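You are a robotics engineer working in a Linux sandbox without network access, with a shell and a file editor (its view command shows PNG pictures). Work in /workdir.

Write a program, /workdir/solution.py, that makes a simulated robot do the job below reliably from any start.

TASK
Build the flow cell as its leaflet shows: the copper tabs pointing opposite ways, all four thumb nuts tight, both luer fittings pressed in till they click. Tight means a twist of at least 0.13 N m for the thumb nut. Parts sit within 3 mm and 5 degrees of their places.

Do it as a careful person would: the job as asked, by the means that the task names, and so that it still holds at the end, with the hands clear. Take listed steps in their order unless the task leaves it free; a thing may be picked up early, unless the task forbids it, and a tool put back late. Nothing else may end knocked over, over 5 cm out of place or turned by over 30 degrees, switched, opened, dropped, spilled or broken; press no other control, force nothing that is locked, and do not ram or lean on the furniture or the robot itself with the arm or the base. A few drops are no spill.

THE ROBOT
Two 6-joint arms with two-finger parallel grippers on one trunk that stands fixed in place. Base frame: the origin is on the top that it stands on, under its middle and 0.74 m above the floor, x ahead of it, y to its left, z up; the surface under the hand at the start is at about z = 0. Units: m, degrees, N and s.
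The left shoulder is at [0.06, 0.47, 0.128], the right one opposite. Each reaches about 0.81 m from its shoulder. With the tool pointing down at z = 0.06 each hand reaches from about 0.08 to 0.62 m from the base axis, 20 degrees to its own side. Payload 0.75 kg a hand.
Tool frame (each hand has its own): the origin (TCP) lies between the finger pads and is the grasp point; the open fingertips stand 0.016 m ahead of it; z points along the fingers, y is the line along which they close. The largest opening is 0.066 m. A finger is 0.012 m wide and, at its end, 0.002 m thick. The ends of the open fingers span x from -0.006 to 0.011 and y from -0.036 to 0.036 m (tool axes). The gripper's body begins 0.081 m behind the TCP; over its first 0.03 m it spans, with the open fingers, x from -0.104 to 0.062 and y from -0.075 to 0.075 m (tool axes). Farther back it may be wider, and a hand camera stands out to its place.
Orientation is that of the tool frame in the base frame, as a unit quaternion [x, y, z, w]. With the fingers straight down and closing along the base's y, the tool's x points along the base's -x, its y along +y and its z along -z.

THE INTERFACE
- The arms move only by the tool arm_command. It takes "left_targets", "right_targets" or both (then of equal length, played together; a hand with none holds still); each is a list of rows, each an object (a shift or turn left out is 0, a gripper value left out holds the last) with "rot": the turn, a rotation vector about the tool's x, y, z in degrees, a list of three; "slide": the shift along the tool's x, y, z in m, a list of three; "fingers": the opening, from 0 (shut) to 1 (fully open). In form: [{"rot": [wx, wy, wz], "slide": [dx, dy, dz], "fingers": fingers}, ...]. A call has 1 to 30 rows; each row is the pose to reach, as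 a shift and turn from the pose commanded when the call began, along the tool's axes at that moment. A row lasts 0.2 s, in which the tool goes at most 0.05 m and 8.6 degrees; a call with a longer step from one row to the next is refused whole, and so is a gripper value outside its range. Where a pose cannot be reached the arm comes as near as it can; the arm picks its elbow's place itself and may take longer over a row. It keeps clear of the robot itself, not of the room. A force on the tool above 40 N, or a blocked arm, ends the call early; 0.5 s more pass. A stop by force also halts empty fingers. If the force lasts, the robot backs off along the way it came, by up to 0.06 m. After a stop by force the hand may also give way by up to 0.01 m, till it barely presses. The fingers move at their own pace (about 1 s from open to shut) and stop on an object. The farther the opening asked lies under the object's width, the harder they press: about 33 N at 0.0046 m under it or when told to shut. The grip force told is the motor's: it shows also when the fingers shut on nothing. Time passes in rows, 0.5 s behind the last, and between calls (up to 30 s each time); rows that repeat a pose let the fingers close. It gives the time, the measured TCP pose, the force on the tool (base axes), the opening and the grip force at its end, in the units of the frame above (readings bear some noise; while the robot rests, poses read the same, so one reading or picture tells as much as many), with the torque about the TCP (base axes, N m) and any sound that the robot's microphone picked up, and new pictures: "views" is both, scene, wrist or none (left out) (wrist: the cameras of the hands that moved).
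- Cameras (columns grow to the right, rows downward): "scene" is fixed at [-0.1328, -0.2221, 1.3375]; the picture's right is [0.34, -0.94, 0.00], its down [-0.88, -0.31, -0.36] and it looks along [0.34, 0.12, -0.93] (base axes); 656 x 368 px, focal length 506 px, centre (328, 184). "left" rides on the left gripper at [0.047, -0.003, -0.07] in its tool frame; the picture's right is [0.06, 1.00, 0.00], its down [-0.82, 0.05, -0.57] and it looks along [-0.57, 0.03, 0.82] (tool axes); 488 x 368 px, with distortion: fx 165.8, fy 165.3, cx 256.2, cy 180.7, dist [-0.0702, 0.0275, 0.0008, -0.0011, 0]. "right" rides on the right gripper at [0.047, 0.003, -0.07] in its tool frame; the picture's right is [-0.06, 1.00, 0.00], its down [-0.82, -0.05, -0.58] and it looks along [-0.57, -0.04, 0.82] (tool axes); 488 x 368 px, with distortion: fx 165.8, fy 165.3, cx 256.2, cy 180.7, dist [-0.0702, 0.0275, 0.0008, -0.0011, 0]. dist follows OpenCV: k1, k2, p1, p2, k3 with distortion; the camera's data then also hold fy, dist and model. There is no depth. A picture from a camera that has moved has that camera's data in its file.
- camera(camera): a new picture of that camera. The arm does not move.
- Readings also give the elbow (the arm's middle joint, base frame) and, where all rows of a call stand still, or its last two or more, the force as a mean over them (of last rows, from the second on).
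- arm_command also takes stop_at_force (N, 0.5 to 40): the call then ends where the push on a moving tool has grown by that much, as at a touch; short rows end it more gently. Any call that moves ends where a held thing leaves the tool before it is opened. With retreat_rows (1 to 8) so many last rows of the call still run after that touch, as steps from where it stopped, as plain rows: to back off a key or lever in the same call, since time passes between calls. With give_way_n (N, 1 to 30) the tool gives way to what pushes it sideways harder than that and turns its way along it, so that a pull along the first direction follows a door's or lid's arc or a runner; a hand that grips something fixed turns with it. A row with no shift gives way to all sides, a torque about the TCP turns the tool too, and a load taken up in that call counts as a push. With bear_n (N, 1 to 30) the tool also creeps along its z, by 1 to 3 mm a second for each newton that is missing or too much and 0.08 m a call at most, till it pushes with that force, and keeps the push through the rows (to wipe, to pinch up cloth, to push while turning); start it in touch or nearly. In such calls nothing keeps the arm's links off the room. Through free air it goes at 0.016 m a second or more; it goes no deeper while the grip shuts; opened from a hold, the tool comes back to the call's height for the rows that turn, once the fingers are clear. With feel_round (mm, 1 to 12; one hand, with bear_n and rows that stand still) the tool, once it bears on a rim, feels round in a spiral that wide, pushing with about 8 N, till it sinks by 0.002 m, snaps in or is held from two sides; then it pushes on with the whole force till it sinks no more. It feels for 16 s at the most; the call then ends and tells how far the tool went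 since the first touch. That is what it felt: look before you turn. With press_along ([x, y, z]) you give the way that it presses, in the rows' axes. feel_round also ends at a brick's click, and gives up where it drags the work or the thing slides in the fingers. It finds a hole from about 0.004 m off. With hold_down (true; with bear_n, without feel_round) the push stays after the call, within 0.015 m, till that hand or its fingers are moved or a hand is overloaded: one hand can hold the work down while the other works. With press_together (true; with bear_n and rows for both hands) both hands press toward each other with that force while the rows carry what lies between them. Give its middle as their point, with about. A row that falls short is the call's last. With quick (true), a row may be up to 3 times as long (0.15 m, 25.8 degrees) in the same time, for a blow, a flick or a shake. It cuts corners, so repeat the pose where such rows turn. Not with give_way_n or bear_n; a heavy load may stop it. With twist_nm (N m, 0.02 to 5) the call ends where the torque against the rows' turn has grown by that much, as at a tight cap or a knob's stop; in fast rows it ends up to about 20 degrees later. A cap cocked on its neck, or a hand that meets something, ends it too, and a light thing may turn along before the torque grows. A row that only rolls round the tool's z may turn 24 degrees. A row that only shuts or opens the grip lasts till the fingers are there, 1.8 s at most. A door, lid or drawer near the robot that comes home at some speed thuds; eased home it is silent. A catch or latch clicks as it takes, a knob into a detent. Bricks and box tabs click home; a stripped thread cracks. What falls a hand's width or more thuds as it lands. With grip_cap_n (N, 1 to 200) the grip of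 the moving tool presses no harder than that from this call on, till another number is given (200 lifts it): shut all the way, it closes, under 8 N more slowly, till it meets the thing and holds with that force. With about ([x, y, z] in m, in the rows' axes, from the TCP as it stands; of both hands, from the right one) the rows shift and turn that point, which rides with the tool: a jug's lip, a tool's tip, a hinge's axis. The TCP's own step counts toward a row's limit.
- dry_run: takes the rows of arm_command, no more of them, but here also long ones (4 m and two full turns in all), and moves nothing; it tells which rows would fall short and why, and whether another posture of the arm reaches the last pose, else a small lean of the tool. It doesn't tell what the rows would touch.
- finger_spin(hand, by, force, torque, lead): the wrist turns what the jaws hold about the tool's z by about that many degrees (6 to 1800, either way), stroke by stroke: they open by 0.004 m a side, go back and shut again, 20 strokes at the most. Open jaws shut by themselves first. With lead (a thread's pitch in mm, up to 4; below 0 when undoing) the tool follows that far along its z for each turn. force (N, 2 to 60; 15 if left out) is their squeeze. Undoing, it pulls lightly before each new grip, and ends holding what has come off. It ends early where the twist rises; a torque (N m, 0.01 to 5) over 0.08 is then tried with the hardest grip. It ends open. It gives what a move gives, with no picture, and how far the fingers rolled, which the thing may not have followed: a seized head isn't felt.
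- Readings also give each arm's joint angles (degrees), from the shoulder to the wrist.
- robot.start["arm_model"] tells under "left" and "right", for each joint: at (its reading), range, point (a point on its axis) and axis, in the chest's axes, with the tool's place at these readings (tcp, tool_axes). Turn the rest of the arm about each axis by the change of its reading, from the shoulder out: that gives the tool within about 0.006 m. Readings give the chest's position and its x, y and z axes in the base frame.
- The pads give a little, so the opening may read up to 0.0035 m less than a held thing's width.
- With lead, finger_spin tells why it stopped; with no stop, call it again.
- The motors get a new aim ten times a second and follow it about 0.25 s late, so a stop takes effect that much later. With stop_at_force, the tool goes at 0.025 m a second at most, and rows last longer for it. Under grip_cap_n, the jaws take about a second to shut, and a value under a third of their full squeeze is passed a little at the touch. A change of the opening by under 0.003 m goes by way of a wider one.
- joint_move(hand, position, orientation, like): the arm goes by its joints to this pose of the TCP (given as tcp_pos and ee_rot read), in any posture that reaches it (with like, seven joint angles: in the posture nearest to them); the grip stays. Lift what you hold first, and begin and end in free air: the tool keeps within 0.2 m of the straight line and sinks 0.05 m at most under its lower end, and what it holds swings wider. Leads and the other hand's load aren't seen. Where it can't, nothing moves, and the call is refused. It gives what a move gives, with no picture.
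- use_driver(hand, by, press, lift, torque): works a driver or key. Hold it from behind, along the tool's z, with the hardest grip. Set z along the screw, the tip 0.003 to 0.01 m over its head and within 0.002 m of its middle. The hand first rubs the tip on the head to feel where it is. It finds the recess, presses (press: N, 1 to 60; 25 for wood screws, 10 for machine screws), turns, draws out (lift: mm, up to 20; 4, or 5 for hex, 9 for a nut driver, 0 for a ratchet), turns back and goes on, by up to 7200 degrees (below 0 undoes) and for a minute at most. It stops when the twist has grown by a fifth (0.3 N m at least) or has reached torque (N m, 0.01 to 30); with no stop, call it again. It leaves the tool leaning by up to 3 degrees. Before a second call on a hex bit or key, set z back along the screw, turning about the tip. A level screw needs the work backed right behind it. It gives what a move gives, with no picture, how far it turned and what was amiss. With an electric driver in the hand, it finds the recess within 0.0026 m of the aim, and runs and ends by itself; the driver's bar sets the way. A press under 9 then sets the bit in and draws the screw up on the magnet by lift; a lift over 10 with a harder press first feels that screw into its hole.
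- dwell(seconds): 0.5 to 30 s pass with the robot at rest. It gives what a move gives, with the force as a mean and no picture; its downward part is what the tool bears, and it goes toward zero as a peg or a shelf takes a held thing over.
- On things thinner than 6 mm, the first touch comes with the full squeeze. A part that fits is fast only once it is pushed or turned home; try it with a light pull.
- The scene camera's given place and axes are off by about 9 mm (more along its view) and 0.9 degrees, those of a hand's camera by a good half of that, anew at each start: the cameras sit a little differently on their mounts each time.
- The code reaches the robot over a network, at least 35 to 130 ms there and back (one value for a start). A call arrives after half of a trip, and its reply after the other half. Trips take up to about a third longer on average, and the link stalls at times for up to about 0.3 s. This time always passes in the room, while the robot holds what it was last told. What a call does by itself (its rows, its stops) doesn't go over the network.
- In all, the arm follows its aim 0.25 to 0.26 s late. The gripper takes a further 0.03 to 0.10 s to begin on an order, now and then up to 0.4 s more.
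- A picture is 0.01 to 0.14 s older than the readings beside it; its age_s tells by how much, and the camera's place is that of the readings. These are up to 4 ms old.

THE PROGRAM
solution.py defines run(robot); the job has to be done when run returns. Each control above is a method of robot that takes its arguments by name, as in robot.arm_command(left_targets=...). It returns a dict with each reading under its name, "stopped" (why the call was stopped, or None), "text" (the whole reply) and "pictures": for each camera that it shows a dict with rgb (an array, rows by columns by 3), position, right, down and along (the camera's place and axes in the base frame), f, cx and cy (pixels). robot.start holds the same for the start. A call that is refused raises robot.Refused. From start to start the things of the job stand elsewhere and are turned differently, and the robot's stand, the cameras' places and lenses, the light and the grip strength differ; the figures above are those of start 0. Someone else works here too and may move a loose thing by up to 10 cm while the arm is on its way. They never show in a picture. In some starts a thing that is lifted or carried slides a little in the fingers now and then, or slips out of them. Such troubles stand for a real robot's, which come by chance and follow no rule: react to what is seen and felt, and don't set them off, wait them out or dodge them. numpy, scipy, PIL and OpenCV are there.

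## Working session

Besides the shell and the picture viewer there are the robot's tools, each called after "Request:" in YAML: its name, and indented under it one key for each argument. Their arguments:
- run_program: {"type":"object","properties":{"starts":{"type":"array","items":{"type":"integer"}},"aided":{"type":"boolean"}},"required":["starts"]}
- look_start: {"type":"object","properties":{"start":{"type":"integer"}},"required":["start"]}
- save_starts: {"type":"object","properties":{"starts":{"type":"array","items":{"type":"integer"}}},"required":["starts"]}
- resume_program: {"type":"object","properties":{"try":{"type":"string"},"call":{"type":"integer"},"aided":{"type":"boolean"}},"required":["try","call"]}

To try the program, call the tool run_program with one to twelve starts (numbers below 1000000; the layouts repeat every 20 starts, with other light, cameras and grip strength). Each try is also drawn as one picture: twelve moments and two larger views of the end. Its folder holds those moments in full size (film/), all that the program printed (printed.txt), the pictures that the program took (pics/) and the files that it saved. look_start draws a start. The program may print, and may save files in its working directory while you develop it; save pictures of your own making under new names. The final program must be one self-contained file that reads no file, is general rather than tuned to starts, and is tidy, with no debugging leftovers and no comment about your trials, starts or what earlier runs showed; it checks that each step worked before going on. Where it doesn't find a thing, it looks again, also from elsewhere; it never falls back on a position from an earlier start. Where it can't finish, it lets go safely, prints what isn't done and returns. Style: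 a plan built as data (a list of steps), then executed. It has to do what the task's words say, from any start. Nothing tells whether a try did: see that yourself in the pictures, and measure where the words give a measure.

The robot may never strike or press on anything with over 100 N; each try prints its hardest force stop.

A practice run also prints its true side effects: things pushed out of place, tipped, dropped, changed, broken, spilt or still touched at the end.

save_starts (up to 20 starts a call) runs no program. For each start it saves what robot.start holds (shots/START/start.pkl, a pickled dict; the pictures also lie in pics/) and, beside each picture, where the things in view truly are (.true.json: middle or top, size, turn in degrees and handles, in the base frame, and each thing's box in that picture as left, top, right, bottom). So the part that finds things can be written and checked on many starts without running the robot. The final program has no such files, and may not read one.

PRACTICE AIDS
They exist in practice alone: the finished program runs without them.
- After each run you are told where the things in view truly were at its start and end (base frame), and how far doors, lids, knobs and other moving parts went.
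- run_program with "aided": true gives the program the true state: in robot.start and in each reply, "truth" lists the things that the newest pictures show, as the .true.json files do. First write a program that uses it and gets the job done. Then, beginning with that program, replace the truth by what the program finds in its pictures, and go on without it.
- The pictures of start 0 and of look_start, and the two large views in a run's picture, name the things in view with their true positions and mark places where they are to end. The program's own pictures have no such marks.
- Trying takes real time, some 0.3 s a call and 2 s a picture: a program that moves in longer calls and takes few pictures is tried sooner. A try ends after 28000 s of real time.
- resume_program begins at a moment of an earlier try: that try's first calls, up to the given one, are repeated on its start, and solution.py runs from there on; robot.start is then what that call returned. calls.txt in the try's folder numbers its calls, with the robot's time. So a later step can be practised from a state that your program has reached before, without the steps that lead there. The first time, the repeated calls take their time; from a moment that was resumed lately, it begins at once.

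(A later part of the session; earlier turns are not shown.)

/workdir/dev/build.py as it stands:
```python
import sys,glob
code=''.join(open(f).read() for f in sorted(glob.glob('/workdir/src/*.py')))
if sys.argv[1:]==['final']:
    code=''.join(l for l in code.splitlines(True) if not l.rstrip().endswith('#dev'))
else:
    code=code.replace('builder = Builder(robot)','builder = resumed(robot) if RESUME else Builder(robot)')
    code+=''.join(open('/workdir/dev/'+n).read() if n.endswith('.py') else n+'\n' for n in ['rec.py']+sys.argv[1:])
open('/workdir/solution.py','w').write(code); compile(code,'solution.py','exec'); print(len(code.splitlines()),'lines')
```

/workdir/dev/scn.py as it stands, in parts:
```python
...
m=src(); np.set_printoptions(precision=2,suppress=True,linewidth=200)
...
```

```bash
cd /workdir && sed -n 330,630p src/f_skills.py; cat dev/rec.py; cat dev/steps.py; cat dev/tr.sh
```

```text
        goal, lead = part.pose @ grip, 0.0
        for _ in range(4):
            arm.fingers(opening_for(part.kind))
            arm.settle(raised(goal, lead), 1.2 * MM, 3)
            holds, short = self.close_on(arm, part.kind), arm.pose[2, 3] - goal[2, 3]
            log("   pinch", show(inverse(goal) @ arm.pose), arm.push)  #dev
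            if holds and abs(short) < 0.7 * MM:
                return True
            lead -= 0.6 * short if holds else max(short, 0.5 * MM)
        return holds and abs(short) < 1.3 * MM

    def close_on(self, arm, kind):
        """Shuts the fingers, and tells whether they stopped at the width of the part."""
        arm.fingers(0)
        log("   width", arm.opening, arm.reply[arm.side + "_grip_force"])  #dev
        return abs(arm.opening - GRIP_WIDTH[kind] + 1 * MM) < 3 * MM

    def measure(self, arm, target, place):
        """The load's pose in the frame of a place on the target, from a new picture."""
        self.watch(arm, target)
        miss = inverse(target.pose @ place) @ arm.pose @ arm.hold
        log("   miss", show(miss), arm.reply[arm.side + "_wrist_force"])  #dev
        return miss

    def align(self, arm, target, place, tolerance=0.9 * MM):
        """Holds the load at a place on the target, as the camera sees the two."""
        for _ in range(4):
            arm.settle(target.pose @ place @ inverse(arm.hold), tolerance, 4)
            miss = self.measure(arm, target, place)
            if np.hypot(*miss[:2, 3]) < tolerance + 0.3 * MM and lean(miss) < 2:
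                if abs(heading(miss)) < 1 or arm.load.kind in ROUND:
                    return

    def dip(self, arm, target, mouth, aside, depth):
        """Lowers the load gently at a mouth, a pose in the target's frame; tells where it got to."""
        goal = target.pose @ mouth @ frame((*aside, 0)) @ inverse(arm.hold)
        arm.run_up(raised(goal, 1 * MM), depth + 1 * MM)
        arm.sink(goal[2, 3] - depth, TOUCH)
        log("   dip", self.dips, aside * 1000)  #dev
        return self.measure(arm, target, mouth)

    def insert(self, arm, target, mouth, depth, enough):
        """Dips the load into a mouth till it sinks in far enough.

        Each dip makes up for where the earlier ones came down, and after some it feels round.
        """
        lead = np.zeros(2)
        for _ in range(8):
            radius = min(0.5 * MM * np.sqrt(max(self.dips - 1, 0)), 2.2 * MM)
            around = radius * np.array([np.cos(2.4 * self.dips), np.sin(2.4 * self.dips)])
            miss = self.dip(arm, target, mouth, lead + around, depth)
            if miss[2, 3] < -enough and lean(miss) < 4:
                return
            self.dips += 1
            lead -= 0.4 * (miss[:2, 3] - around)
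            if miss[2, 3] < -2 * MM:
                arm.glide(raised(arm.pose, 5 * MM - miss[2, 3]), 0.006, free=False)
        raise Trouble(f"the {arm.load.kind} won't go in")

    def let_go(self, arm, seat):
        part, arm.load = arm.load, None
        arm.fingers(opening_for(part.kind) - 5 * MM * (part.kind == "luer"))
        self.cell.fitted.append(Part(part.kind, seat))
        arm.glide(at_height(arm.pose, CARRY_HEIGHT), 0.015)

    def put_back(self):
        """Sets a load down where it was taken from."""
        for arm in self.arms:
            if arm.load:
                part = Part(arm.load.kind, level(self.home[:3, 3], heading(self.home)))
                goal = self.home @ inverse(arm.hold)
                arm.travel(raised(goal, 0.02))
                arm.settle(raised(goal, 5 * MM), 1.5 * MM, 3)
                arm.glide(goal, 0.003)
                arm.load = None
                arm.fingers(opening_for(part.kind))
                self.loose.append(part)

    def lies_flat(self, arm):
        """Whether the topmost plate is seen to lie at its seat."""
        cell, view = self.cell, arm.look()
        plate = cell.plates()[-1]
        view.cover(cell.pose, cell.rods())
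        seat = inverse(view.pose) @ cell.pose @ plate.pose
        fit = view.grope(seat, plate.edges, ASKEW)
        miss = inverse(seat) @ fit.pose
        log("   CHECK", plate.kind, round(fit.support, 2), round(fit.shown, 2), show(miss))  #dev
        near_truth(self.robot, self.cell.pose, plate.kind)  #dev
        return fit.support > 0.65 and lean(miss) < 2 and np.linalg.norm(miss[:3, 3]) < 3.5 * MM

    def touch(self, arm, goal, opening):
        """Presses the fingertips on what they should meet at a pose; tells how far above it they stop."""
        arm.fingers(opening)
        arm.glide(raised(goal, 0.022), 0.012)
        arm.settle(raised(goal, 0.014), 1.2 * MM, 3)
        arm.sink(goal[2, 3] - 6 * MM, TOUCH + 2)
        height = arm.pose[2, 3] - goal[2, 3]
        log("   pat", opening, (arm.pose[:3, 3] - goal[:3, 3]) * 1000, arm.push)  #dev
        arm.glide(raised(arm.pose, 0.015), 0.008, free=False)
        return height

    def pat(self, arm, opening):
        """Touches the part laid last; tells how far above its place its top is."""
        part = self.cell.fitted[-1]
        tool = self.cell.pose @ part.pose @ self.choice.grip
        top = (self.cell.pose @ part.pose)[2, 3] + HEIGHT[part.kind]
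        return self.touch(arm, raised(tool, top - lowest(tool)), opening)

    def straddle(self, rod):
        """Brings open, upright fingers round the nut on a rod, with the wrist rolled back."""
        cell = self.cell
        grip = level((*RODS[rod], cell.top())) @ grip_on("nut", 0, 0)

        arm = min(self.arms, key=lambda arm: arm.chain.strain(arm.upright((cell.pose @ grip)[:3, 3]))
                  + 0.3 * (apart(arm.pose, cell.pose) > 0.1))

        def tool():
            return arm.upright((cell.pose @ grip)[:3, 3], -STROKE / 2)

        self.take_turn(arm)
        if abs(arm.opening - opening_for("nut")) > 2 * MM:
            arm.fingers(opening_for("nut"))
        self.come_over(arm, inverse(cell.pose) @ at_height(tool(), CARRY_HEIGHT))
        for _ in range(2):
            arm.settle(at_height(tool(), ROD_TOP + 0.014 + FINGERTIP), 1.3 * MM, 4)
            self.watch(arm, cell)
            if apart(arm.pose, tool()) < 1.6 * MM:
                break
        arm.glide(tool(), 0.005, stop_at_force=15)
        log("   straddle", arm.side, rod, round(arm.rolled), (inverse(cell.pose @ grip) @ arm.pose)[:3, 3] * 1000, round(lean(arm.pose), 1))  #dev
        if np.linalg.norm(arm.pose[:3, 3] - tool()[:3, 3]) > 5 * MM:
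            self.leave_nut(arm)
            raise Trouble("the fingers didn't get round the nut")
        return arm

    def leave_nut(self, arm):
        arm.fingers(opening_for("nut"))
        arm.glide(at_height(arm.pose, CARRY_HEIGHT), 0.015)

    # ---- steps

    def calibrate(self, side):
        """Parks an arm and finds out how its camera sits."""
        arm = next(arm for arm in self.arms if arm.side == side)
        self.park(arm)
        views = []
        for opening in (FULL_OPENING, 0.03):
            arm.fingers(opening)
            views.append((View(self.robot.camera(camera=side)["pictures"][side]), arm.opening))
        if not arm.find_mount(views):
            arm.travel(self.outlook(arm, 0.3, 30))
            raise Trouble(f"the {side} camera doesn't show its fingers")
        log("mount", show(arm.mount))  #dev

    def locate(self, kind):
        """Finds the base."""
        for view, middle, span in self.surveys():
            cell = Cell(kind, level((*middle, 0)))
            for score, cell.pose in view.match(cell, cell.pose, span, 3 * MM, 2):
                log("   candidate", kind, round(score, 2), xyz(cell.pose))  #dev
                self.cell = cell
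                arm = min(self.arms, key=lambda arm: np.linalg.norm(arm.chain.wrist(pointing_down(cell.pose[:3, 3]))))
                self.take_turn(arm)
                if score > PLAIN - 0.1 and self.find_cell(arm, arm.upright(cell.pose[:3, 3])):
                    return
        raise Trouble("the base isn't to be seen")

    def stack(self, kind):
        """Threads a plate onto the four rods; a second copper plate with its tab the other way."""
        cell = self.cell
        yaws = [round(heading(plate.pose) + 180) % 360 for plate in cell.plates() if plate.kind == kind == "copper"]
        arm, seat = self.fetch(kind, (0, 0, cell.top()), yaws=yaws)
        self.align(arm, cell, at_height(seat, ROD_TOP + 5 * MM))
        self.insert(arm, cell, at_height(seat, ROD_TOP), 9 * MM, 5.5 * MM)
        tips = lowest(inverse(arm.hold))
        arm.glide(cell.pose @ raised(seat, max(-tips, 0) + 0.8 * MM) @ inverse(arm.hold), 0.007, free=False)
        log("   down", show(inverse(cell.pose @ seat) @ arm.pose @ arm.hold), arm.reply[arm.side + "_wrist_force"])  #dev
        self.let_go(arm, seat)

    def bed_down(self, kind):
        """Sees that the plate lies flat on the stack, and presses it down if it doesn't."""
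        arm = self.choice.arm
        if not self.lies_flat(arm):
            height = self.pat(arm, 48 * MM)
            arm.glide(at_height(arm.pose, CARRY_HEIGHT), 0.015, opening=FULL_OPENING)
            if not self.lies_flat(arm) and height > 3 * MM:
                raise Trouble(f"the {kind} hangs on the rods")

    def inlay(self, kind):
        """Sets the felt into the window of the topmost frame, till the fingertips reach the rim."""
        plate = self.cell.plates()[-1]
        arm, seat = self.fetch(kind, plate.pose[:3, 3])
        window, mouth = self.top_plate(arm), raised(inverse(plate.pose) @ seat, HEIGHT[plate.kind])
        arm.glide(window.pose @ raised(mouth, 0.025) @ inverse(arm.hold))
        self.watch(arm, window)
        self.align(arm, window, raised(mouth, 6 * MM))
        tips = lowest(inverse(arm.hold))
        log("   tips", tips * 1000)  #dev
        self.insert(arm, window, mouth, tips + 1 * MM, tips - 1.9 * MM)
        self.let_go(arm, seat)

    def tuck_in(self, kind):
        """Feels that the felt is flush with its frame, and takes it up again if it isn't."""
        arm, cell = self.choice.arm, self.cell
        rim = self.pat(arm, 42 * MM)
        proud = self.pat(arm, 12 * MM) - rim
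        arm.glide(at_height(arm.pose, ROD_TOP + 0.025), 0.015, opening=opening_for(kind))
        arm.look(); near_truth(self.robot, self.cell.pose, kind)  #dev
        if proud > 1.2 * MM:
            felt = Part(kind, raised(cell.pose @ cell.fitted[-1].pose, proud))
            arm.expect(TUMBLED)
            if not arm.behold(arm.look(), felt, felt.pose, 0.6):
                raise Trouble("the felt stands out of the frame")
            flat = level(apply(felt.pose, (0, 0, HEIGHT[kind])) - (0, 0, HEIGHT[kind]), heading(felt.pose))
            self.pick(arm, felt, inverse(felt.pose) @ flat @ self.choice.grip)
            cell.fitted.pop()
            raise Missing("the felt stood out of the frame")

    def put_on(self, rod):
        """Sets a nut on a rod."""
        cell = self.cell
        arm, seat = self.fetch("nut", (*RODS[rod], cell.top()), range(0, 360, 30))
        self.align(arm, cell, at_height(seat, ROD_TOP + 5 * MM))
        self.insert(arm, cell, at_height(seat, ROD_TOP), 7 * MM, 4 * MM)
        self.let_go(arm, at_height(seat, ROD_TOP - 8 * MM))

    def run_down(self, rod):
        """Spins the nut down till two strokes in a row are stopped, keeping the hand over the rod."""
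        arm, nut = self.straddle(rod), self.cell.fitted[-1]
        start, place, stops = arm.aim, arm.pose[:3, 3], 0
        for stroke in range(16):
            if not self.close_on(arm, "nut"):
                absent = stroke == 0 and arm.opening < 8 * MM
                self.leave_nut(arm)
                if not absent:
                    raise Trouble("the fingers lost the nut")
                self.cell.fitted.pop()
                raise Missing("there is no nut on the rod")
            stops = 0 if arm.roll(STROKE / 2 - arm.rolled, twist_nm=SNUG) else stops + 1
            log("   stroke", stroke, round(arm.rolled), "T", round(arm.torque, 2), "w", arm.opening, (arm.pose[:3, 3] - place) * 1000)  #dev
            if stops == 2:
                nut.pose = at_height(nut.pose, self.cell.top())
                self.leave_nut(arm)
                return
            arm.fingers(2 * NUT_RADIUS + 8 * MM)
            start = frame(np.clip(0.7 * (place - arm.pose[:3, 3]), -3 * MM, 3 * MM)) @ start
            turned = arm.rolled + STROKE / 2
            arm.send([start @ level((0, 0, 0), angle) for angle in np.linspace(turned, 0, int(abs(turned) / 23) + 2)])
            if np.linalg.norm(arm.pose[:3, 3] - place) > 6 * MM:
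                break
        self.leave_nut(arm)
        raise Trouble("the nut isn't down yet")

    def wring_nut(self, rod):
        """Turns a nut on in small steps till it is tight; returns their torques less the wrist's friction.

        Fingers that slip on the nut wander off it, which ends the turn too.
        """
        arm = self.straddle(rod)
        idle = np.mean([arm.wring() for _ in range(5)])
        if not self.close_on(arm, "nut"):
            self.leave_nut(arm)
            raise Trouble("the fingers didn't get hold of the nut")
        place, twists = arm.pose, [arm.wring() - idle for _ in range(3)]
        while arm.rolled < STROKE / 2 and apart(arm.pose, place) < 2.3 * MM and np.median(twists[-3:]) < TIGHT:
            twists.append(arm.wring() - idle)
        log("   tighten", rod, round(idle * 100), np.round(np.array(twists) * 100).astype(int), round(apart(arm.pose, place) * 1000, 1), arm.opening)  #dev
        self.leave_nut(arm)
        return twists

    def tighten(self, rod):
        """Tightens a nut over again till it is tight from the very start of a new grip."""
        for _ in range(4):
            first = np.median(self.wring_nut(rod)[1:4])
            if first > TIGHT - 0.01:
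                return
        if first < TIGHT_ENOUGH:
            raise Trouble("the nut isn't tight yet")

    def press_in(self, port):
        """Pushes a luer fitting into a port of the end plate till it clicks."""
        plate = self.cell.plates()[-1]
        arm, seat = self.fetch("luer", (*PORTS[port], self.cell.top()))
        lid, mouth = self.top_plate(arm), inverse(plate.pose) @ seat
        arm.glide(lid.pose @ raised(mouth, 0.015) @ inverse(arm.hold))
        self.watch(arm, lid)
        self.align(arm, lid, raised(mouth, 5 * MM))
        arm.sounds = ""
        self.insert(arm, lid, mouth, 6.5 * MM, 3.5 * MM)
        for _ in range(14):
            if "snap" in arm.sounds or arm.push > arm.idle + 21:
                break
            arm.send([raised(arm.aim, -depth * MM) for depth in (1, 2, 2)])
            log("   press", show(inverse(lid.pose @ mouth) @ arm.pose @ arm.hold), arm.push, arm.sounds)  #dev
        if "snap" not in arm.sounds:
            raise Trouble("the luer didn't click")
        self.let_go(arm, raised(seat, -LUER_STEM))
        arm.look(); near_truth(self.robot, self.cell.pose, "luer")  #dev


# ---- dev only
import pickle, sys, time
np.set_printoptions(precision=1, suppress=True, linewidth=200)
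LOG = open("trace.txt", "w")
FITS = open("fits.pkl", "wb")
def log(*a): print(*a, file=LOG, flush=True)
def show(T):
    x = untwist(T); return np.r_[x[:3] * 1000, np.degrees(x[3:])].round(1)
def xyz(T): return np.r_[T[:3, 3] * 1000, heading(T), lean(T)].round(1)
T0, SPENT = time.time(), {}
_fit, _init = View.fit, View.__init__
def _init2(s, picture):
    _init(s, picture); s.tag = picture.get("tag")
def _fit2(s, pose, shape, spread, *a, **k):
    f = _fit(s, pose, shape, spread, *a, **k)
    E = shape(inverse(f.pose)[:3, 3]); E = E[s.shows(apply(f.pose, E[None, :, :3]))[0] & (E[:, 6] > 0)]
    pickle.dump((s.tag, getattr(getattr(shape, "__self__", None), "kind", "other"), pose, f.pose, E.astype("f4"), f.support, 100 * f.shown), FITS); FITS.flush()
    return f
View.fit, View.__init__ = _fit2, _init2
class Recorder:
    def __init__(s, robot):
        s.robot, s.start, s.Refused, s.calls = robot, robot.start, robot.Refused, []
        s.file = open("log.pkl", "wb"); s.n = s.base = s._c = s.clock = 0; s.truth = robot.start.get("truth")
        s.dump("start", {}, robot.start)
    def dump(s, name, kw, r):
        for c, p in (r.get("pictures") or {}).items(): p["tag"] = (s.n, c)
        r = dict(r, n=s.n)
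        if r.get("pictures"):
            r["pictures"] = {c: {**p, "rgb": cv2.imencode(".png", np.asarray(p["rgb"]))[1].tobytes()} for c, p in r["pictures"].items()}
        pickle.dump((name, kw, r), s.file); s.file.flush()
    def __getattr__(s, name):
        def f(**kw):
            t = time.time(); r = getattr(s.robot, name)(**kw); e = SPENT.setdefault(name, [0, 0]); e[0] += 1; e[1] += time.time() - t; s.n += 1; s.dump(name, kw, r); s.clock = r.get("clock", getattr(s, "_c", 0)); s._c = s.clock
            if r.get("truth"): s.truth = r["truth"]
            extra = [l for l in r["text"].split("\n") if l and not l.startswith(("left_", "right_", "chest", "clock", "pictures", "left joints", "right joints", "truth", "stops so far"))]
            if name == "camera": log("   #", s.n, "camera", kw["camera"])
            elif r.get("stopped") or extra: log("   #", s.n, name, "|".join(extra)[:600])
            return r
        return f
KIND = {"copper collector": "copper", "graphite electrode": "graphite", "flow frame": "frame", "membrane plate": "membrane", "carbon felt block": "felt", "thumb nut": "nut", "cell base": "cell", "luer fitting": "luer"}
def things(tr): return tr["things"] if isinstance(tr, dict) else tr
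def truth_parts(tr):
    out = []
    for t in things(tr):
        k = KIND.get(t["name"], t["name"]); T = level((*t["centre"][:2], t["foot_top_z"][0]), t["yaw"])
        if k == "copper": T = T @ frame((-0.01, 0, 0))
        out.append(Cell(k, T) if k == "cell" else Part(k, T))
    return out
def near_truth(robot, T, kind=None, r=0.07):
    for t in things(robot.truth or []):
        if np.hypot(*(np.array(t["centre"][:2]) - T[:2, 3])) < r and (kind is None or KIND.get(t["name"], t["name"]) in (kind, "cell")): log("      truth", t["name"], t["centre"], t["yaw"], t["tilt"], t["foot_top_z"])
def _enc(o, memo):
    if isinstance(o, (Recorder, View)): return ("@", None, type(o).__name__, None)
    if type(o).__name__ in ("Part", "Cell", "Arm", "Chain", "Builder", "Choice"):
        if id(o) in memo: return ("@", id(o), None, None)
        memo.add(id(o)); return ("@", id(o), type(o).__name__, _enc({k: v for k, v in o.__dict__.items() if k != "reply"}, memo))
    if isinstance(o, dict): return ("@d", [(_enc(k, memo), _enc(v, memo)) for k, v in o.items()])
    if isinstance(o, (list, tuple)): return ("@l" if isinstance(o, list) else "@t", [_enc(x, memo) for x in o])
    return o
def _dec(o, memo, robot):
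    if not isinstance(o, tuple): return o
    if o[0] == "@d": return dict((_dec(k, memo, robot), _dec(v, memo, robot)) for k, v in o[1])
    if o[0] in ("@l", "@t"): return (list if o[0] == "@l" else tuple)(_dec(x, memo, robot) for x in o[1])
    if o[1] is None: return robot if o[2] == "Recorder" else None
    if o[2] is None: return memo[o[1]]
    c = globals()[o[2]]; x = memo[o[1]] = c.__new__(c); x.__dict__.update(_dec(o[3], memo, robot)); return x
def save(b, done=0):
    n = b.robot.n
    pickle.dump((_enc(b, set()), done), open(f"state{n}.pkl", "wb"))
    log("SAVED", n, "clock", b.robot.clock, "real", round(time.time() - T0), "cpu", round(time.process_time()), {k: (v[0], round(v[1])) for k, v in SPENT.items()})
def restore(robot, run, call):
    e, done = pickle.load(open(f"/workdir/runs/{run}/state{call}.pkl", "rb")); robot.n = call
    b = _dec(e, {}, robot); b.done = done
    for a in b.arms: a.reply = {"stopped": None, a.side + "_wrist_force": [0, 0, 0]}
    return b
RESUME = None
def resumed(robot):
    b = restore(robot, *RESUME[:2]); b.__dict__.setdefault("dips", 0)
    for a in b.arms: a.__dict__.setdefault("idle", 0.0)
    return b
def resume_steps(b, steps):
    if not RESUME: return 0, steps
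    done = steps.index(RESUME[3]) if len(RESUME) > 3 else b.done
    return done, steps[:done + (RESUME[2] if len(RESUME) > 2 else 99)]
def all_truth(b):
    for t in things(b.robot.truth or []): log("      truth", t["name"], t["centre"], t["yaw"], t["tilt"], t["foot_top_z"])
def trouble_hook(b, done):
    save(b, done)
    if b.robot.truth:
        b.robot.camera(camera="scene"); log("      truth:", [(KIND.get(t["name"], t["name"]), np.round(np.array(t["centre"]) * 1000).astype(int).tolist(), t["yaw"], t["tilt"]) for t in things(b.robot.truth) if t["foot_top_z"][0] < 0.02 or t["tilt"] > 2])
def end_hook(b):
    if b.robot.truth: b.robot.camera(camera="scene"); all_truth(b)
import sys,re
for run in sys.argv[1:]:
    out=[];cur=None
    for l in open(f'/workdir/runs/{run}/trace.txt'):
        if l.startswith('STEP'):
            w=l.split(); name=' '.join(w[1:w.index('attempt')])
            if cur and cur[0]==name: cur[2]+=1
            else: cur=[name,0,1,'']; out.append(cur)
        elif l.startswith('   dip'): cur[1]+=1
        elif l.startswith('   pat'): cur[1]+=1
        elif l.startswith('CHOICE'): w=l.split(); i=w.index('tilt'); cur[3]=w[i-2][0].upper()+w[i+1]
    print(run,' '.join(f"{n.replace('stack ','').replace('inlay ','').replace('put_on ','n').replace('press_in ','L').replace('bed_down ','bed:')[:8]}({c}):{d}"+(f"x{a}" if a>1 else '') for n,d,a,c in out if d or a>1))
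#!/bin/bash
# tr.sh RUN [from-pattern] [n] : compact trace
awk '/ camera /{n=$2; next} /^      ->|settle|SAVED/{next} /^   load/{l=" | load " $2 " " $3; next} /^   learn/{printf "%s learn %s %s %s %s%s\n", n,$2,$3,$4,$5,l; l=""; next} /NOT SEEN/{print n, $0 l; l=""; next} {print}' /workdir/runs/$1/trace.txt | tr -s ' ' | cut -c1-190
```

```bash
cd /workdir && python3 dev/build.py && python3 -c "
import importlib.util,os
os.chdir('/tmp')
s=importlib.util.spec_from_file_location('s','/workdir/solution.py'); m=importlib.util.module_from_spec(s); s.loader.exec_module(m); print(len(m.PLAN))" && python3 -m pyflakes solution.py 2>&1 | head -20
```

```text
1880 lines
43
python3.13: No module named pyflakes
```

Request:
run_program:
  starts: [63,60,72,69]
  aided: true

```text
start 63: the program ran to its end; ended at 2261 s after 1220 calls; force stops 0; side effects: none; picture: runs/026_start63/film.png
truly, at the start (base frame, m): cell base middle [0.282, -0.035, 0.041], turned -17.0 degrees; copper collector middle [0.127, 0.272, 0.016], turned 100.0 degrees; graphite electrode middle [0.168, -0.246, 0.018], turned -71.0 degrees; gasket middle [0.238, 0.154, 0.016], turned -80.0 degrees; flow frame middle [0.149, 0.139, 0.019], turned -80.0 degrees; membrane plate middle [0.209, -0.364, 0.016], turned -71.0 degrees; flow frame middle [0.253, -0.216, 0.019], turned -71.0 degrees; gasket middle [0.306, 0.292, 0.016], turned -80.0 degrees; graphite electrode middle [0.327, 0.169, 0.018], turned -80.0 degrees; copper collector middle [0.297, -0.344, 0.016], turned -71.0 degrees; end plate middle [0.218, 0.277, 0.02], turned -80.0 degrees; carbon felt block middle [0.338, -0.186, 0.019], turned -71.0 degrees; thumb nut middle [0.161, -0.073, 0.008], turned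 107.0 degrees; thumb nut middle [0.421, -0.056, 0.008], turned -69.0 degrees; thumb nut middle [0.497, -0.016, 0.008], turned -64.0 degrees; thumb nut middle [0.464, -0.107, 0.008], turned -91.0 degrees
truly, at the end (base frame, m): cell base middle [0.281, -0.037, 0.041], turned -17.0 degrees; copper collector middle [0.291, -0.04, 0.058], turned -17.0 degrees; graphite electrode middle [0.281, -0.037, 0.028], turned 164.0 degrees; gasket middle [0.281, -0.037, 0.051], turned -16.0 degrees; flow frame middle [0.281, -0.038, 0.046], turned -16.0 degrees; membrane plate middle [0.281, -0.037, 0.042], turned 164.0 degrees; flow frame middle [0.281, -0.037, 0.037], turned 164.0 degrees; gasket middle [0.281, -0.037, 0.032], turned -16.0 degrees; graphite electrode middle [0.282, -0.037, 0.055], turned -16.0 degrees; copper collector middle [0.272, -0.035, 0.025], turned 164.0 degrees; end plate middle [0.281, -0.037, 0.064], turned -16.0 degrees; thumb nut middle [0.322, -0.027, 0.077], turned 174.0 degrees; thumb nut middle [0.241, -0.047, 0.077], turned -31.0 degrees; thumb nut middle [0.31, -0.068, 0.077], turned -27.0 degrees; thumb nut middle [0.253, -0.007, 0.077], turned -4.0 degrees; luer fitting middle [0.29, -0.044, 0.084], turned 54.0 degrees
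put_on 0: the nut doesn't lie as it seemed to
run_down 1: the nut isn't down yet
run_down 3: the nut isn't down yet
press_in 1: the luer didn't click
press_in 1: the luer won't go in
press_in 1: the luer didn't click
press_in 1: the luer didn't click
press_in 1: the luer won't go in
The flow cell is built.

start 60: the program ran to its end; ended at 1881 s after 954 calls; force stops 0; side effects: none; picture: runs/026_start60/film.png
truly, at the start (base frame, m): cell base middle [0.305, -0.03, 0.041], turned -90.0 degrees; copper collector middle [0.229, 0.242, 0.016], turned 97.0 degrees; graphite electrode middle [0.14, -0.186, 0.018], turned -84.0 degrees; gasket middle [0.335, 0.119, 0.016], turned -83.0 degrees; flow frame middle [0.245, 0.108, 0.019], turned -83.0 degrees; membrane plate middle [0.153, -0.31, 0.016], turned -84.0 degrees; flow frame middle [0.23, -0.177, 0.019], turned -84.0 degrees; gasket middle [0.409, 0.254, 0.016], turned -83.0 degrees; graphite electrode middle [0.424, 0.13, 0.018], turned -83.0 degrees; copper collector middle [0.244, -0.311, 0.016], turned -84.0 degrees; end plate middle [0.32, 0.243, 0.02], turned -83.0 degrees; carbon felt block middle [0.319, -0.167, 0.019], turned -84.0 degrees; thumb nut middle [0.418, -0.017, 0.008], turned -139.0 degrees; thumb nut middle [0.168, -0.009, 0.008], turned -121.0 degrees; thumb nut middle [0.409, -0.242, 0.008], turned 90.0 degrees; thumb nut middle [0.221, 0.003, 0.008], turned 112.0 degrees
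truly, at the end (base frame, m): cell base middle [0.305, -0.032, 0.041], turned -93.0 degrees; copper collector middle [0.306, -0.023, 0.058], turned 87.0 degrees; graphite electrode middle [0.305, -0.032, 0.028], turned -93.0 degrees; gasket middle [0.305, -0.032, 0.032], turned -93.0 degrees; flow frame middle [0.306, -0.031, 0.046], turned -93.0 degrees; membrane plate middle [0.306, -0.031, 0.041], turned -93.0 degrees; flow frame middle [0.306, -0.031, 0.037], turned -93.0 degrees; gasket middle [0.306, -0.031, 0.051], turned -93.0 degrees; graphite electrode middle [0.305, -0.031, 0.055], turned -93.0 degrees; copper collector middle [0.305, -0.042, 0.025], turned -93.0 degrees; end plate middle [0.306, -0.032, 0.064], turned -93.0 degrees; thumb nut middle [0.283, -0.067, 0.077], turned -170.0 degrees; thumb nut middle [0.286, 0.005, 0.077], turned -100.0 degrees; thumb nut middle [0.324, -0.069, 0.077], turned 136.0 degrees; thumb nut middle [0.328, 0.003, 0.077], turned 27.0 degrees; luer fitting middle [0.305, -0.045, 0.076], turned 178.0 degrees
The flow cell is built.

start 72: the program ran to its end; ended at 1881 s after 1023 calls; force stops 0; side effects: none; picture: runs/026_start72/film.png
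truly, at the start (base frame, m): cell base middle [0.304, -0.139, 0.041], turned -95.0 degrees; copper collector middle [0.142, 0.145, 0.016], turned 114.0 degrees; graphite electrode middle [0.28, -0.306, 0.018], turned -89.0 degrees; gasket middle [0.28, 0.059, 0.016], turned -66.0 degrees; flow frame middle [0.198, 0.022, 0.019], turned -66.0 degrees; membrane plate middle [0.281, -0.431, 0.016], turned -89.0 degrees; flow frame middle [0.37, -0.305, 0.019], turned -89.0 degrees; gasket middle [0.31, 0.21, 0.016], turned -66.0 degrees; graphite electrode middle [0.362, 0.097, 0.018], turned -66.0 degrees; copper collector middle [0.371, -0.44, 0.016], turned -89.0 degrees; end plate middle [0.229, 0.173, 0.02], turned -66.0 degrees; carbon felt block middle [0.46, -0.304, 0.019], turned -89.0 degrees; thumb nut middle [0.153, -0.202, 0.008], turned 39.0 degrees; thumb nut middle [0.417, -0.181, 0.008], turned -126.0 degrees; thumb nut middle [0.396, -0.081, 0.008], turned 74.0 degrees; thumb nut middle [0.212, -0.093, 0.008], turned 84.0 degrees
truly, at the end (base frame, m): cell base middle [0.303, -0.14, 0.041], turned -95.0 degrees; copper collector middle [0.304, -0.131, 0.025], turned 84.0 degrees; graphite electrode middle [0.303, -0.14, 0.028], turned -96.0 degrees; gasket middle [0.303, -0.14, 0.032], turned -95.0 degrees; flow frame middle [0.303, -0.141, 0.046], turned -95.0 degrees; membrane plate middle [0.304, -0.14, 0.041], turned -95.0 degrees; flow frame middle [0.304, -0.14, 0.037], turned -95.0 degrees; gasket middle [0.303, -0.141, 0.051], turned -95.0 degrees; graphite electrode middle [0.304, -0.141, 0.054], turned -95.0 degrees; copper collector middle [0.302, -0.151, 0.058], turned -95.0 degrees; end plate middle [0.304, -0.14, 0.064],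 turned -95.0 degrees; thumb nut middle [0.286, -0.102, 0.077], turned -124.0 degrees; thumb nut middle [0.321, -0.178, 0.077], turned -130.0 degrees; thumb nut middle [0.279, -0.174, 0.077], turned -131.0 degrees; thumb nut middle [0.328, -0.106, 0.077], turned -7.0 degrees; luer fitting middle [0.302, -0.153, 0.076], turned 10.0 degrees
The flow cell is built.

start 69: the program ran to its end; ended at 2200 s after 1170 calls; force stops 0; side effects: none; picture: runs/026_start69/film.png
truly, at the start (base frame, m): cell base middle [0.308, -0.045, 0.041], turned -176.0 degrees; copper collector middle [0.248, 0.279, 0.016], turned 83.0 degrees; graphite electrode middle [0.277, -0.168, 0.018], turned -96.0 degrees; gasket middle [0.321, 0.134, 0.016], turned -97.0 degrees; flow frame middle [0.232, 0.145, 0.019], turned -97.0 degrees; membrane plate middle [0.265, -0.292, 0.016], turned -96.0 degrees; flow frame middle [0.367, -0.176, 0.019], turned -96.0 degrees; gasket middle [0.426, 0.247, 0.016], turned -97.0 degrees; graphite electrode middle [0.411, 0.123, 0.018], turned -97.0 degrees; copper collector middle [0.354, -0.311, 0.016], turned -96.0 degrees; end plate middle [0.336, 0.258, 0.02], turned -97.0 degrees; carbon felt block middle [0.456, -0.185, 0.019], turned -96.0 degrees; thumb nut middle [0.184, -0.081, 0.008], turned -62.0 degrees; thumb nut middle [0.43, -0.025, 0.008], turned 64.0 degrees; thumb nut middle [0.068, -0.097, 0.008], turned -90.0 degrees; thumb nut middle [0.499, -0.059, 0.008], turned -9.0 degrees
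truly, at the end (base frame, m): cell base middle [0.31, -0.049, 0.041], turned -178.0 degrees; copper collector middle [0.32, -0.049, 0.058], turned 2.0 degrees; graphite electrode middle [0.31, -0.048, 0.028], turned -178.0 degrees; gasket middle [0.31, -0.049, 0.032], turned 2.0 degrees; flow frame middle [0.31, -0.049, 0.046], turned -178.0 degrees; membrane plate middle [0.31, -0.049, 0.041], turned -178.0 degrees; flow frame middle [0.31, -0.049, 0.037], turned -177.0 degrees; gasket middle [0.311, -0.049, 0.051], turned -177.0 degrees; graphite electrode middle [0.31, -0.048, 0.055], turned 2.0 degrees; copper collector middle [0.3, -0.05, 0.025], turned -178.0 degrees; end plate middle [0.31, -0.049, 0.064], turned 2.0 degrees; thumb nut middle [0.345, -0.026, 0.077], turned -38.0 degrees; thumb nut middle [0.273, -0.029, 0.077], turned 118.0 degrees; thumb nut middle [0.275, -0.071, 0.077], turned -120.0 degrees; thumb nut middle [0.347, -0.068, 0.077], turned 15.0 degrees; luer fitting middle [0.323, -0.049, 0.076], turned 43.0 degrees
stack gasket: the gasket doesn't lie as it seemed to
stack gasket: the gasket doesn't lie as it seemed to
stack gasket: the gasket doesn't lie as it seemed to
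run_down 3: the nut isn't down yet
tighten 1: the nut isn't tight yet
The flow cell is built.
```

```bash
cd /workdir && python3 dev/steps.py 026_start63 026_start60 026_start72 026_start69; bash dev/tr.sh 026_start63 | awk '/STEP press_in 0/{p=1} p' | grep -v "learn\|^ load" | cut -c1-170 | head -150
```

```text
026_start63 copper(R35):1 graphite(R35):1 gasket(L35):1 frame(R0):1 membrane(R0):1 frame(L0):1 felt(R0):2 tuck_in ():2 gasket(L0):1 graphite(L10):1 copper(L0):1 end plat(L10):1 n0(R10):1x2 n1(R10):1 run_down():0x2 n2(R20):1 n3(R28):1 run_down():0x2 L0(R0):1 L1(R38):25x6
026_start60 copper(R35):1 graphite(L35):1 gasket(L35):1 frame(R0):1 membrane(R0):1 frame(L10):4 felt(R0):2 tuck_in ():2 gasket(L10):2 graphite(L10):1 bed:grap():1 copper(L10):1 end plat(L10):1 n0(L0):1 n1(R0):1 n2(L10):1 n3(R28):1 L0(L10):1 L1(R0):1
026_start72 copper(R35):1 graphite(R35):1 gasket(R28):1 frame(R0):1 membrane(R0):1 frame(R0):1 felt(R0):3 tuck_in ():2 gasket(L35):1 graphite(L35):1 bed:grap():1 copper(R0):1 end plat(R35):1 n0(R0):1 n1(R0):1 n2(R10):1 n3(R10):1 L0(R0):1 L1(R0):1
026_start69 copper(R35):1 graphite(R35):1 gasket(L35):1x4 frame(R0):1 membrane(R0):1 frame(R35):1 felt(R0):2 tuck_in ():2 gasket(L0):1 graphite(L10):1 copper(L10):1 end plat(L28):1 n0(R10):1 n1(R28):1 n2(R20):1 n3(L35):1 run_down():0x2 tighten ():0x2 L0(R0):1 L1(R10):1
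STEP press_in 0 attempt 0 call 906
 candidate luer 0.64 [ 473.4 -248.5 0. -0. 0. ]
 candidate luer 0.51 [ 412.3 -256.8 0. -0. 0. ]
CHOICE luer right 0.14 tilt 0 [ 473.4 -248.5 0. -0. 0. ] call 909
 spot luer [ 473.4 -248.5 0. -0. 0. ] [(0.75, [491.0, -248.0, -0.0]), (0.54, [432.0, -261.0, -0.0])]
 stance 0.89 0.46
CHOICE luer right 0.14 tilt 0 [ 491.8 -248. -0.1 0. 0.1] call 911
 at grip [-3.9 -1.4 -3.7 0.3 -1. -0.1] 3.2
 width 0.0112 28.3
 grope 0.66 0.88
 grope 0.73 0.83
 grope 0.73 0.91
 grope 0.69 0.85
 miss [ 0.1 -0.7 -1.2 -1.1 1.8 0. ] [1.8, 1.2, 2.3]
 miss [ 0.1 -0.6 -0.1 -0.2 0.1 -0.1] [-0.2, -0.6, 2.8]
 dip 0 [0. 0.]
 miss [-0.1 0.2 -5.9 0.1 -0.2 0.1] [1.3, 1.3, 2.4]
 press [ 0.4 0. -7.6 0.1 -0.3 0.3] 2.3 
 press [ 0.2 0.5 -8.2 0.1 -0.3 0.3] 2.9 
 press [-0.1 0.6 -9.5 0.3 -0.1 0.3] 6.1 
 press [-0.2 0.7 -9.7 0.3 -0.1 0.3] 9.3 
 # 948 arm_command heard: snap
 press [ 0.2 1. -9.8 0.4 -0.2 0.3] 11.6 snap
 truth cell base [0.281, -0.038, 0.041] -17.0 0 [0.0, 0.082]
 truth luer fitting [0.268, -0.034, 0.076] -70.0 0 [0.061, 0.091]
STEP press_in 1 attempt 0 call 951
CHOICE luer right 0.13 tilt 0 [ 412.3 -256.8 0. -0. 0. ] call 951
 spot luer [ 412.3 -256.8 0. -0. 0. ] [(0.55, [427.0, -262.0, -0.0])]
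 stance 0.77 0.92
CHOICE luer right 3.99 tilt 38 [ 432.5 -260.6 -1. 34.6 0. ] call 953
 bore 0.7982786
 at grip [-1. 1.5 -0.2 -0.3 -0. -1.2] 1.0
 width 0.0118 27.9
 miss [ 0. -0.5 -0.6 0.1 0.2 0.3] [0.2, 0.3, 3.1]
 dip 0 [0. 0.]
 grope 0.7 0.8
 miss [-2.6 -0.9 -1.9 0. 1.6 0.5] [-2.8, -5.6, 10.1]
 dip 1 [1. 0.4]
 miss [-1.1 -0.5 -4.3 -0.6 1.1 0.3] [-3.8, -3.1, 9.0]
 press [-1.1 -0.1 -4.1 -0.7 1.2 0. ] 9.6 
 press [-1.3 -0. -4. -0.7 1.5 0. ] 13.7 
 press [-1.4 -0.1 -4. -0.9 1.6 -0.1] 16.6 
 press [-1.8 -0.1 -4. -1. 1.8 -0.3] 19.3 
 # 993 arm_command heard: pop
 press [-2.7 -0.3 -3.9 -1. 2.1 -0.2] 19.5 pop
 press [-3.2 -0.3 -4. -1.2 2.3 -0.3] 22.2 pop
 press [-3.4 -0.3 -4. -1.2 2.4 -0.5] 23.0 pop
 press [-3.7 -0.5 -4.1 -1.4 2.7 -0.4] 24.9 pop
TROUBLE press_in 1 the luer didn't click
 truth: [('cell', [281, -38, 41], -16.0, 0), ('luer', [294, -40, 82], 58.0, 177), ('new roller', [265, 440, 22], -90.0, 0), ('plate rest', [274, -275, 9], -71.0, 0)]
STEP press_in 1 attempt 1 call 997
 grope 0.52 0.9
 grope 0.73 0.86
 miss [-2.1 -0.7 2. 0.7 2.2 0.1] [1.5, 0.5, 2.5]
 miss [-0.8 0.1 1.3 0.6 0.7 0.6] [0.0, 1.2, 2.6]
 dip 1 [0. 0.]
 grope 0.71 0.91
 miss [-5. -2.4 1. 0.2 3. 1.1] [0.7, -1.9, 8.7]
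 dip 2 [2. 0.5]
 grope 0.73 0.77
 miss [-1.4 -1.2 -0.4 0.4 1.7 0.7] [-1.2, -4.8, 10.6]
 dip 3 [3. 1.8]
 grope 0.65 0.77
 miss [-2.8 0. -1.2 0.5 3.2 1.3] [0.4, 0.3, 8.6]
 dip 4 [3. 1.3]
 miss [-0.9 -0.6 -2.5 0.7 1.8 1. ] [1.2, 0.4, 7.8]
 dip 5 [4.7 1.1]
 miss [ 1.5 -1.2 -1.2 0.6 1.6 1.1] [0.2, -1.7, 9.3]
 dip 6 [3.4 3. ]
 miss [-1.1 -0.2 -2.6 0.5 1.8 1. ] [0.7, -2.9, 11.0]
 dip 7 [3.4 1.3]
 miss [-0. -0.1 -1.5 1.1 1.5 1.2] [0.2, -0.2, 8.1]
 dip 8 [5. 2.5]
 miss [ 1.7 0.1 -1.1 0.8 1.6 1.3] [-0.2, -0.6, 8.3]
TROUBLE press_in 1 the luer won't go in
 truth: [('cell', [281, -38, 41], -16.0, 0), ('luer', [291, -43, 84], 55.0, 175), ('new roller', [265, 440, 22], -90.0, 0), ('plate rest', [274, -275, 9], -71.0, 0)]
STEP press_in 1 attempt 2 call 1049
CHOICE luer right 0.14 tilt 0 [ 445.1 -251.2 6.2 35.6 0. ] call 1049
 spot luer [ 445.1 -251.2 6.2 35.6 0. ] [(0.55, [429.0, -262.0, -0.0])]
 stance 0.79 0.88
CHOICE luer right 3.07 tilt 38 [ 430.9 -260.8 -0.3 39.9 0. ] call 1051
 bore 0.7497039
 at grip [-1.4 2.5 -0.3 -0.5 -0.2 -1.2] 1.6
 width 0.0113 28.0
 miss [-0.4 -0. 0.3 0.4 0.2 0.5] [-0.1, -0.2, 3.6]
 dip 0 [0. 0.]
 miss [-5.2 -1.5 -0.7 0.2 1.7 0.4] [-0.6, -0.4, 9.3]
 dip 1 [2.1 0.6]
 miss [-1. -0. -4.2 -0.1 1.2 0.6] [-1.8, -2.0, 8.6]
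 press [-1.3 -0.1 -4.1 -0.2 1.5 0.6] 9.8 
 press [-1.4 -0.1 -4.2 -0.4 1.5 0.5] 13.0 
 press [-1.6 -0.3 -4.2 -0.5 1.8 0.5] 16.3 
 press [-1.7 -0.3 -4.2 -0.7 2. 0.4] 18.3 
 press [-2. -0.4 -4. -0.8 2.3 0.4] 20.8 
 press [-2. -0.4 -4.2 -0.9 2.4 0.3] 22.7 
 press [-2.5 -0.6 -4.2 -1.1 2.8 0.4] 23.7 
 press [-2.6 -0.6 -4.2 -1.2 3. 0.3] 26.2 
TROUBLE press_in 1 the luer didn't click
 truth: [('cell', [281, -37, 41], -17.0, 0), ('luer', [294, -40, 81], 44.0, 180), ('new roller', [265, 440, 22], -90.0, 0), ('plate rest', [274, -275, 9], -71.0, 0)]
STEP press_in 1 attempt 3 call 1089
 miss [-2.5 0. 0.3 1.2 0.4 1.2] [0.5, 0.8, 3.6]
 grope 0.73 0.85
 miss [-1.3 0.9 0.9 0.7 0.1 0.6] [-0.3, 1.1, 2.9]
 miss [-0.5 -0.4 1.2 0.7 0.1 0.8] [-0.4, 0.9, 2.9]
 dip 1 [0. 0.]
 miss [-2. -0.5 -4.7 0.4 0.7 0.6] [-0.4, -0.1, 4.0]
 press [-2.3 -0.7 -4.7 0.3 1. 0.6] 6.7 
 press [-2.7 -0.7 -4.9 -0. 1.1 0.3] 9.9 
 press [-3.1 -0.7 -5.2 -0.3 1.3 0.4] 11.4 
 press [-3.6 -0.7 -5.3 -0.5 1.5 0.1] 14.5 
 press [-3.8 -0.8 -5.1 -0.5 1.7 0. ] 14.6 
 press [-4.5 -0.6 -5.1 -0.7 2. 0. ] 16.7 
 press [-4.8 -0.7 -5. -0.7 2.1 0.2] 18.7 
 press [-5.6 -0.8 -5. -0.8 2.3 0.1] 20.4 
 press [-5.7 -0.9 -5. -1.1 2.5 0.1] 22.8 
 press [-6.2 -1.1 -5. -1.3 2.9 -0. ] 23.9 
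 press [-6.8 -0.9 -5. -1.3 3. -0. ] 25.4 
TROUBLE press_in 1 the luer didn't click
 truth: [('cell', [281, -37, 41], -16.0, 0), ('luer', [296, -38, 81], 52.0, 169), ('luer', [268, -33, 77], -44.0, 4), ('new roller', [265, 440, 22], -90.0, 0), ('plate re
STEP press_in 1 attempt 4 call 1126
 grope 0.45 1.0
 miss [-2.1 -3. 0.9 1.1 0.4 2.1] [1.5, 0.7, 3.7]
 miss [-1.4 -2.8 2.7 0.4 0.6 1.6] [1.5, -0.1, 2.4]
 miss [-1. -2.9 1.7 0.5 0.6 1.2] [0.8, -0.3, 0.9]
 miss [-0.8 -2.1 1.4 0.6 0.7 1.2] [1.1, 0.0, 2.5]
 # 1154 arm_command heard: snap
 dip 1 [0. 0.]
 miss [-2.9 -3.6 4.7 0.3 1.7 1. ] [-3.5, -5.1, 9.4]
 dip 2 [1.2 1. ]
 miss [-1.1 -4.3 5.1 0.3 1.8 1.5] [-2.7, -5.7, 10.5]
 # 1158 arm_command heard: pop
 dip 3 [2.1 3.5]
 miss [-1. -1.1 4.6 0.2 2. 1.3] [-2.0, -4.2, 9.5]
 dip 4 [1.4 3.5]
 miss [-1.8 -1.7 4.3 0.3 1.9 1.3] [-2.3, -4.3, 10.3]
 dip 5 [3.4 3.7]
 miss [ 0.8 -1.7 4.6 0.3 1.8 1.5] [-1.4, -4.7, 11.0]
 dip 6 [2.3 5.8]
 miss [-0.5 0.6 4.6 0.4 2. 1.5] [-1.8, -5.5, 10.6]
 dip 7 [2.1 3.8]
 miss [-0.8 -1.2 4.5 -0. 1.9 1.3] [-0.8, -4.5, 9.7]
 dip 8 [4. 5.4]
 miss [0.9 0.9 4.3 0.2 1.8 1.2] [-2.7, -3.6, 9.9]
TROUBLE press_in 1 the luer won't go in
 truth: [('cell', [281, -37, 41], -17.0, 0), ('luer', [293, -42, 89], 53.0, 179)]
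STEP press_in 1 attempt 5 call 1177
CHOICE luer right 0.14 tilt 0 [ 443.2 -250.8 6. 39.2 0. ] call 1177
 spot luer [ 443.2 -250.8 6. 39.2 0. ] [(0.54, [428.0, -258.0, -0.0])]
 stance 0.78 0.92
CHOICE luer right 3.23 tilt 38 [ 430.6 -255.3 -1. 39.6 0. ] call 1179
```

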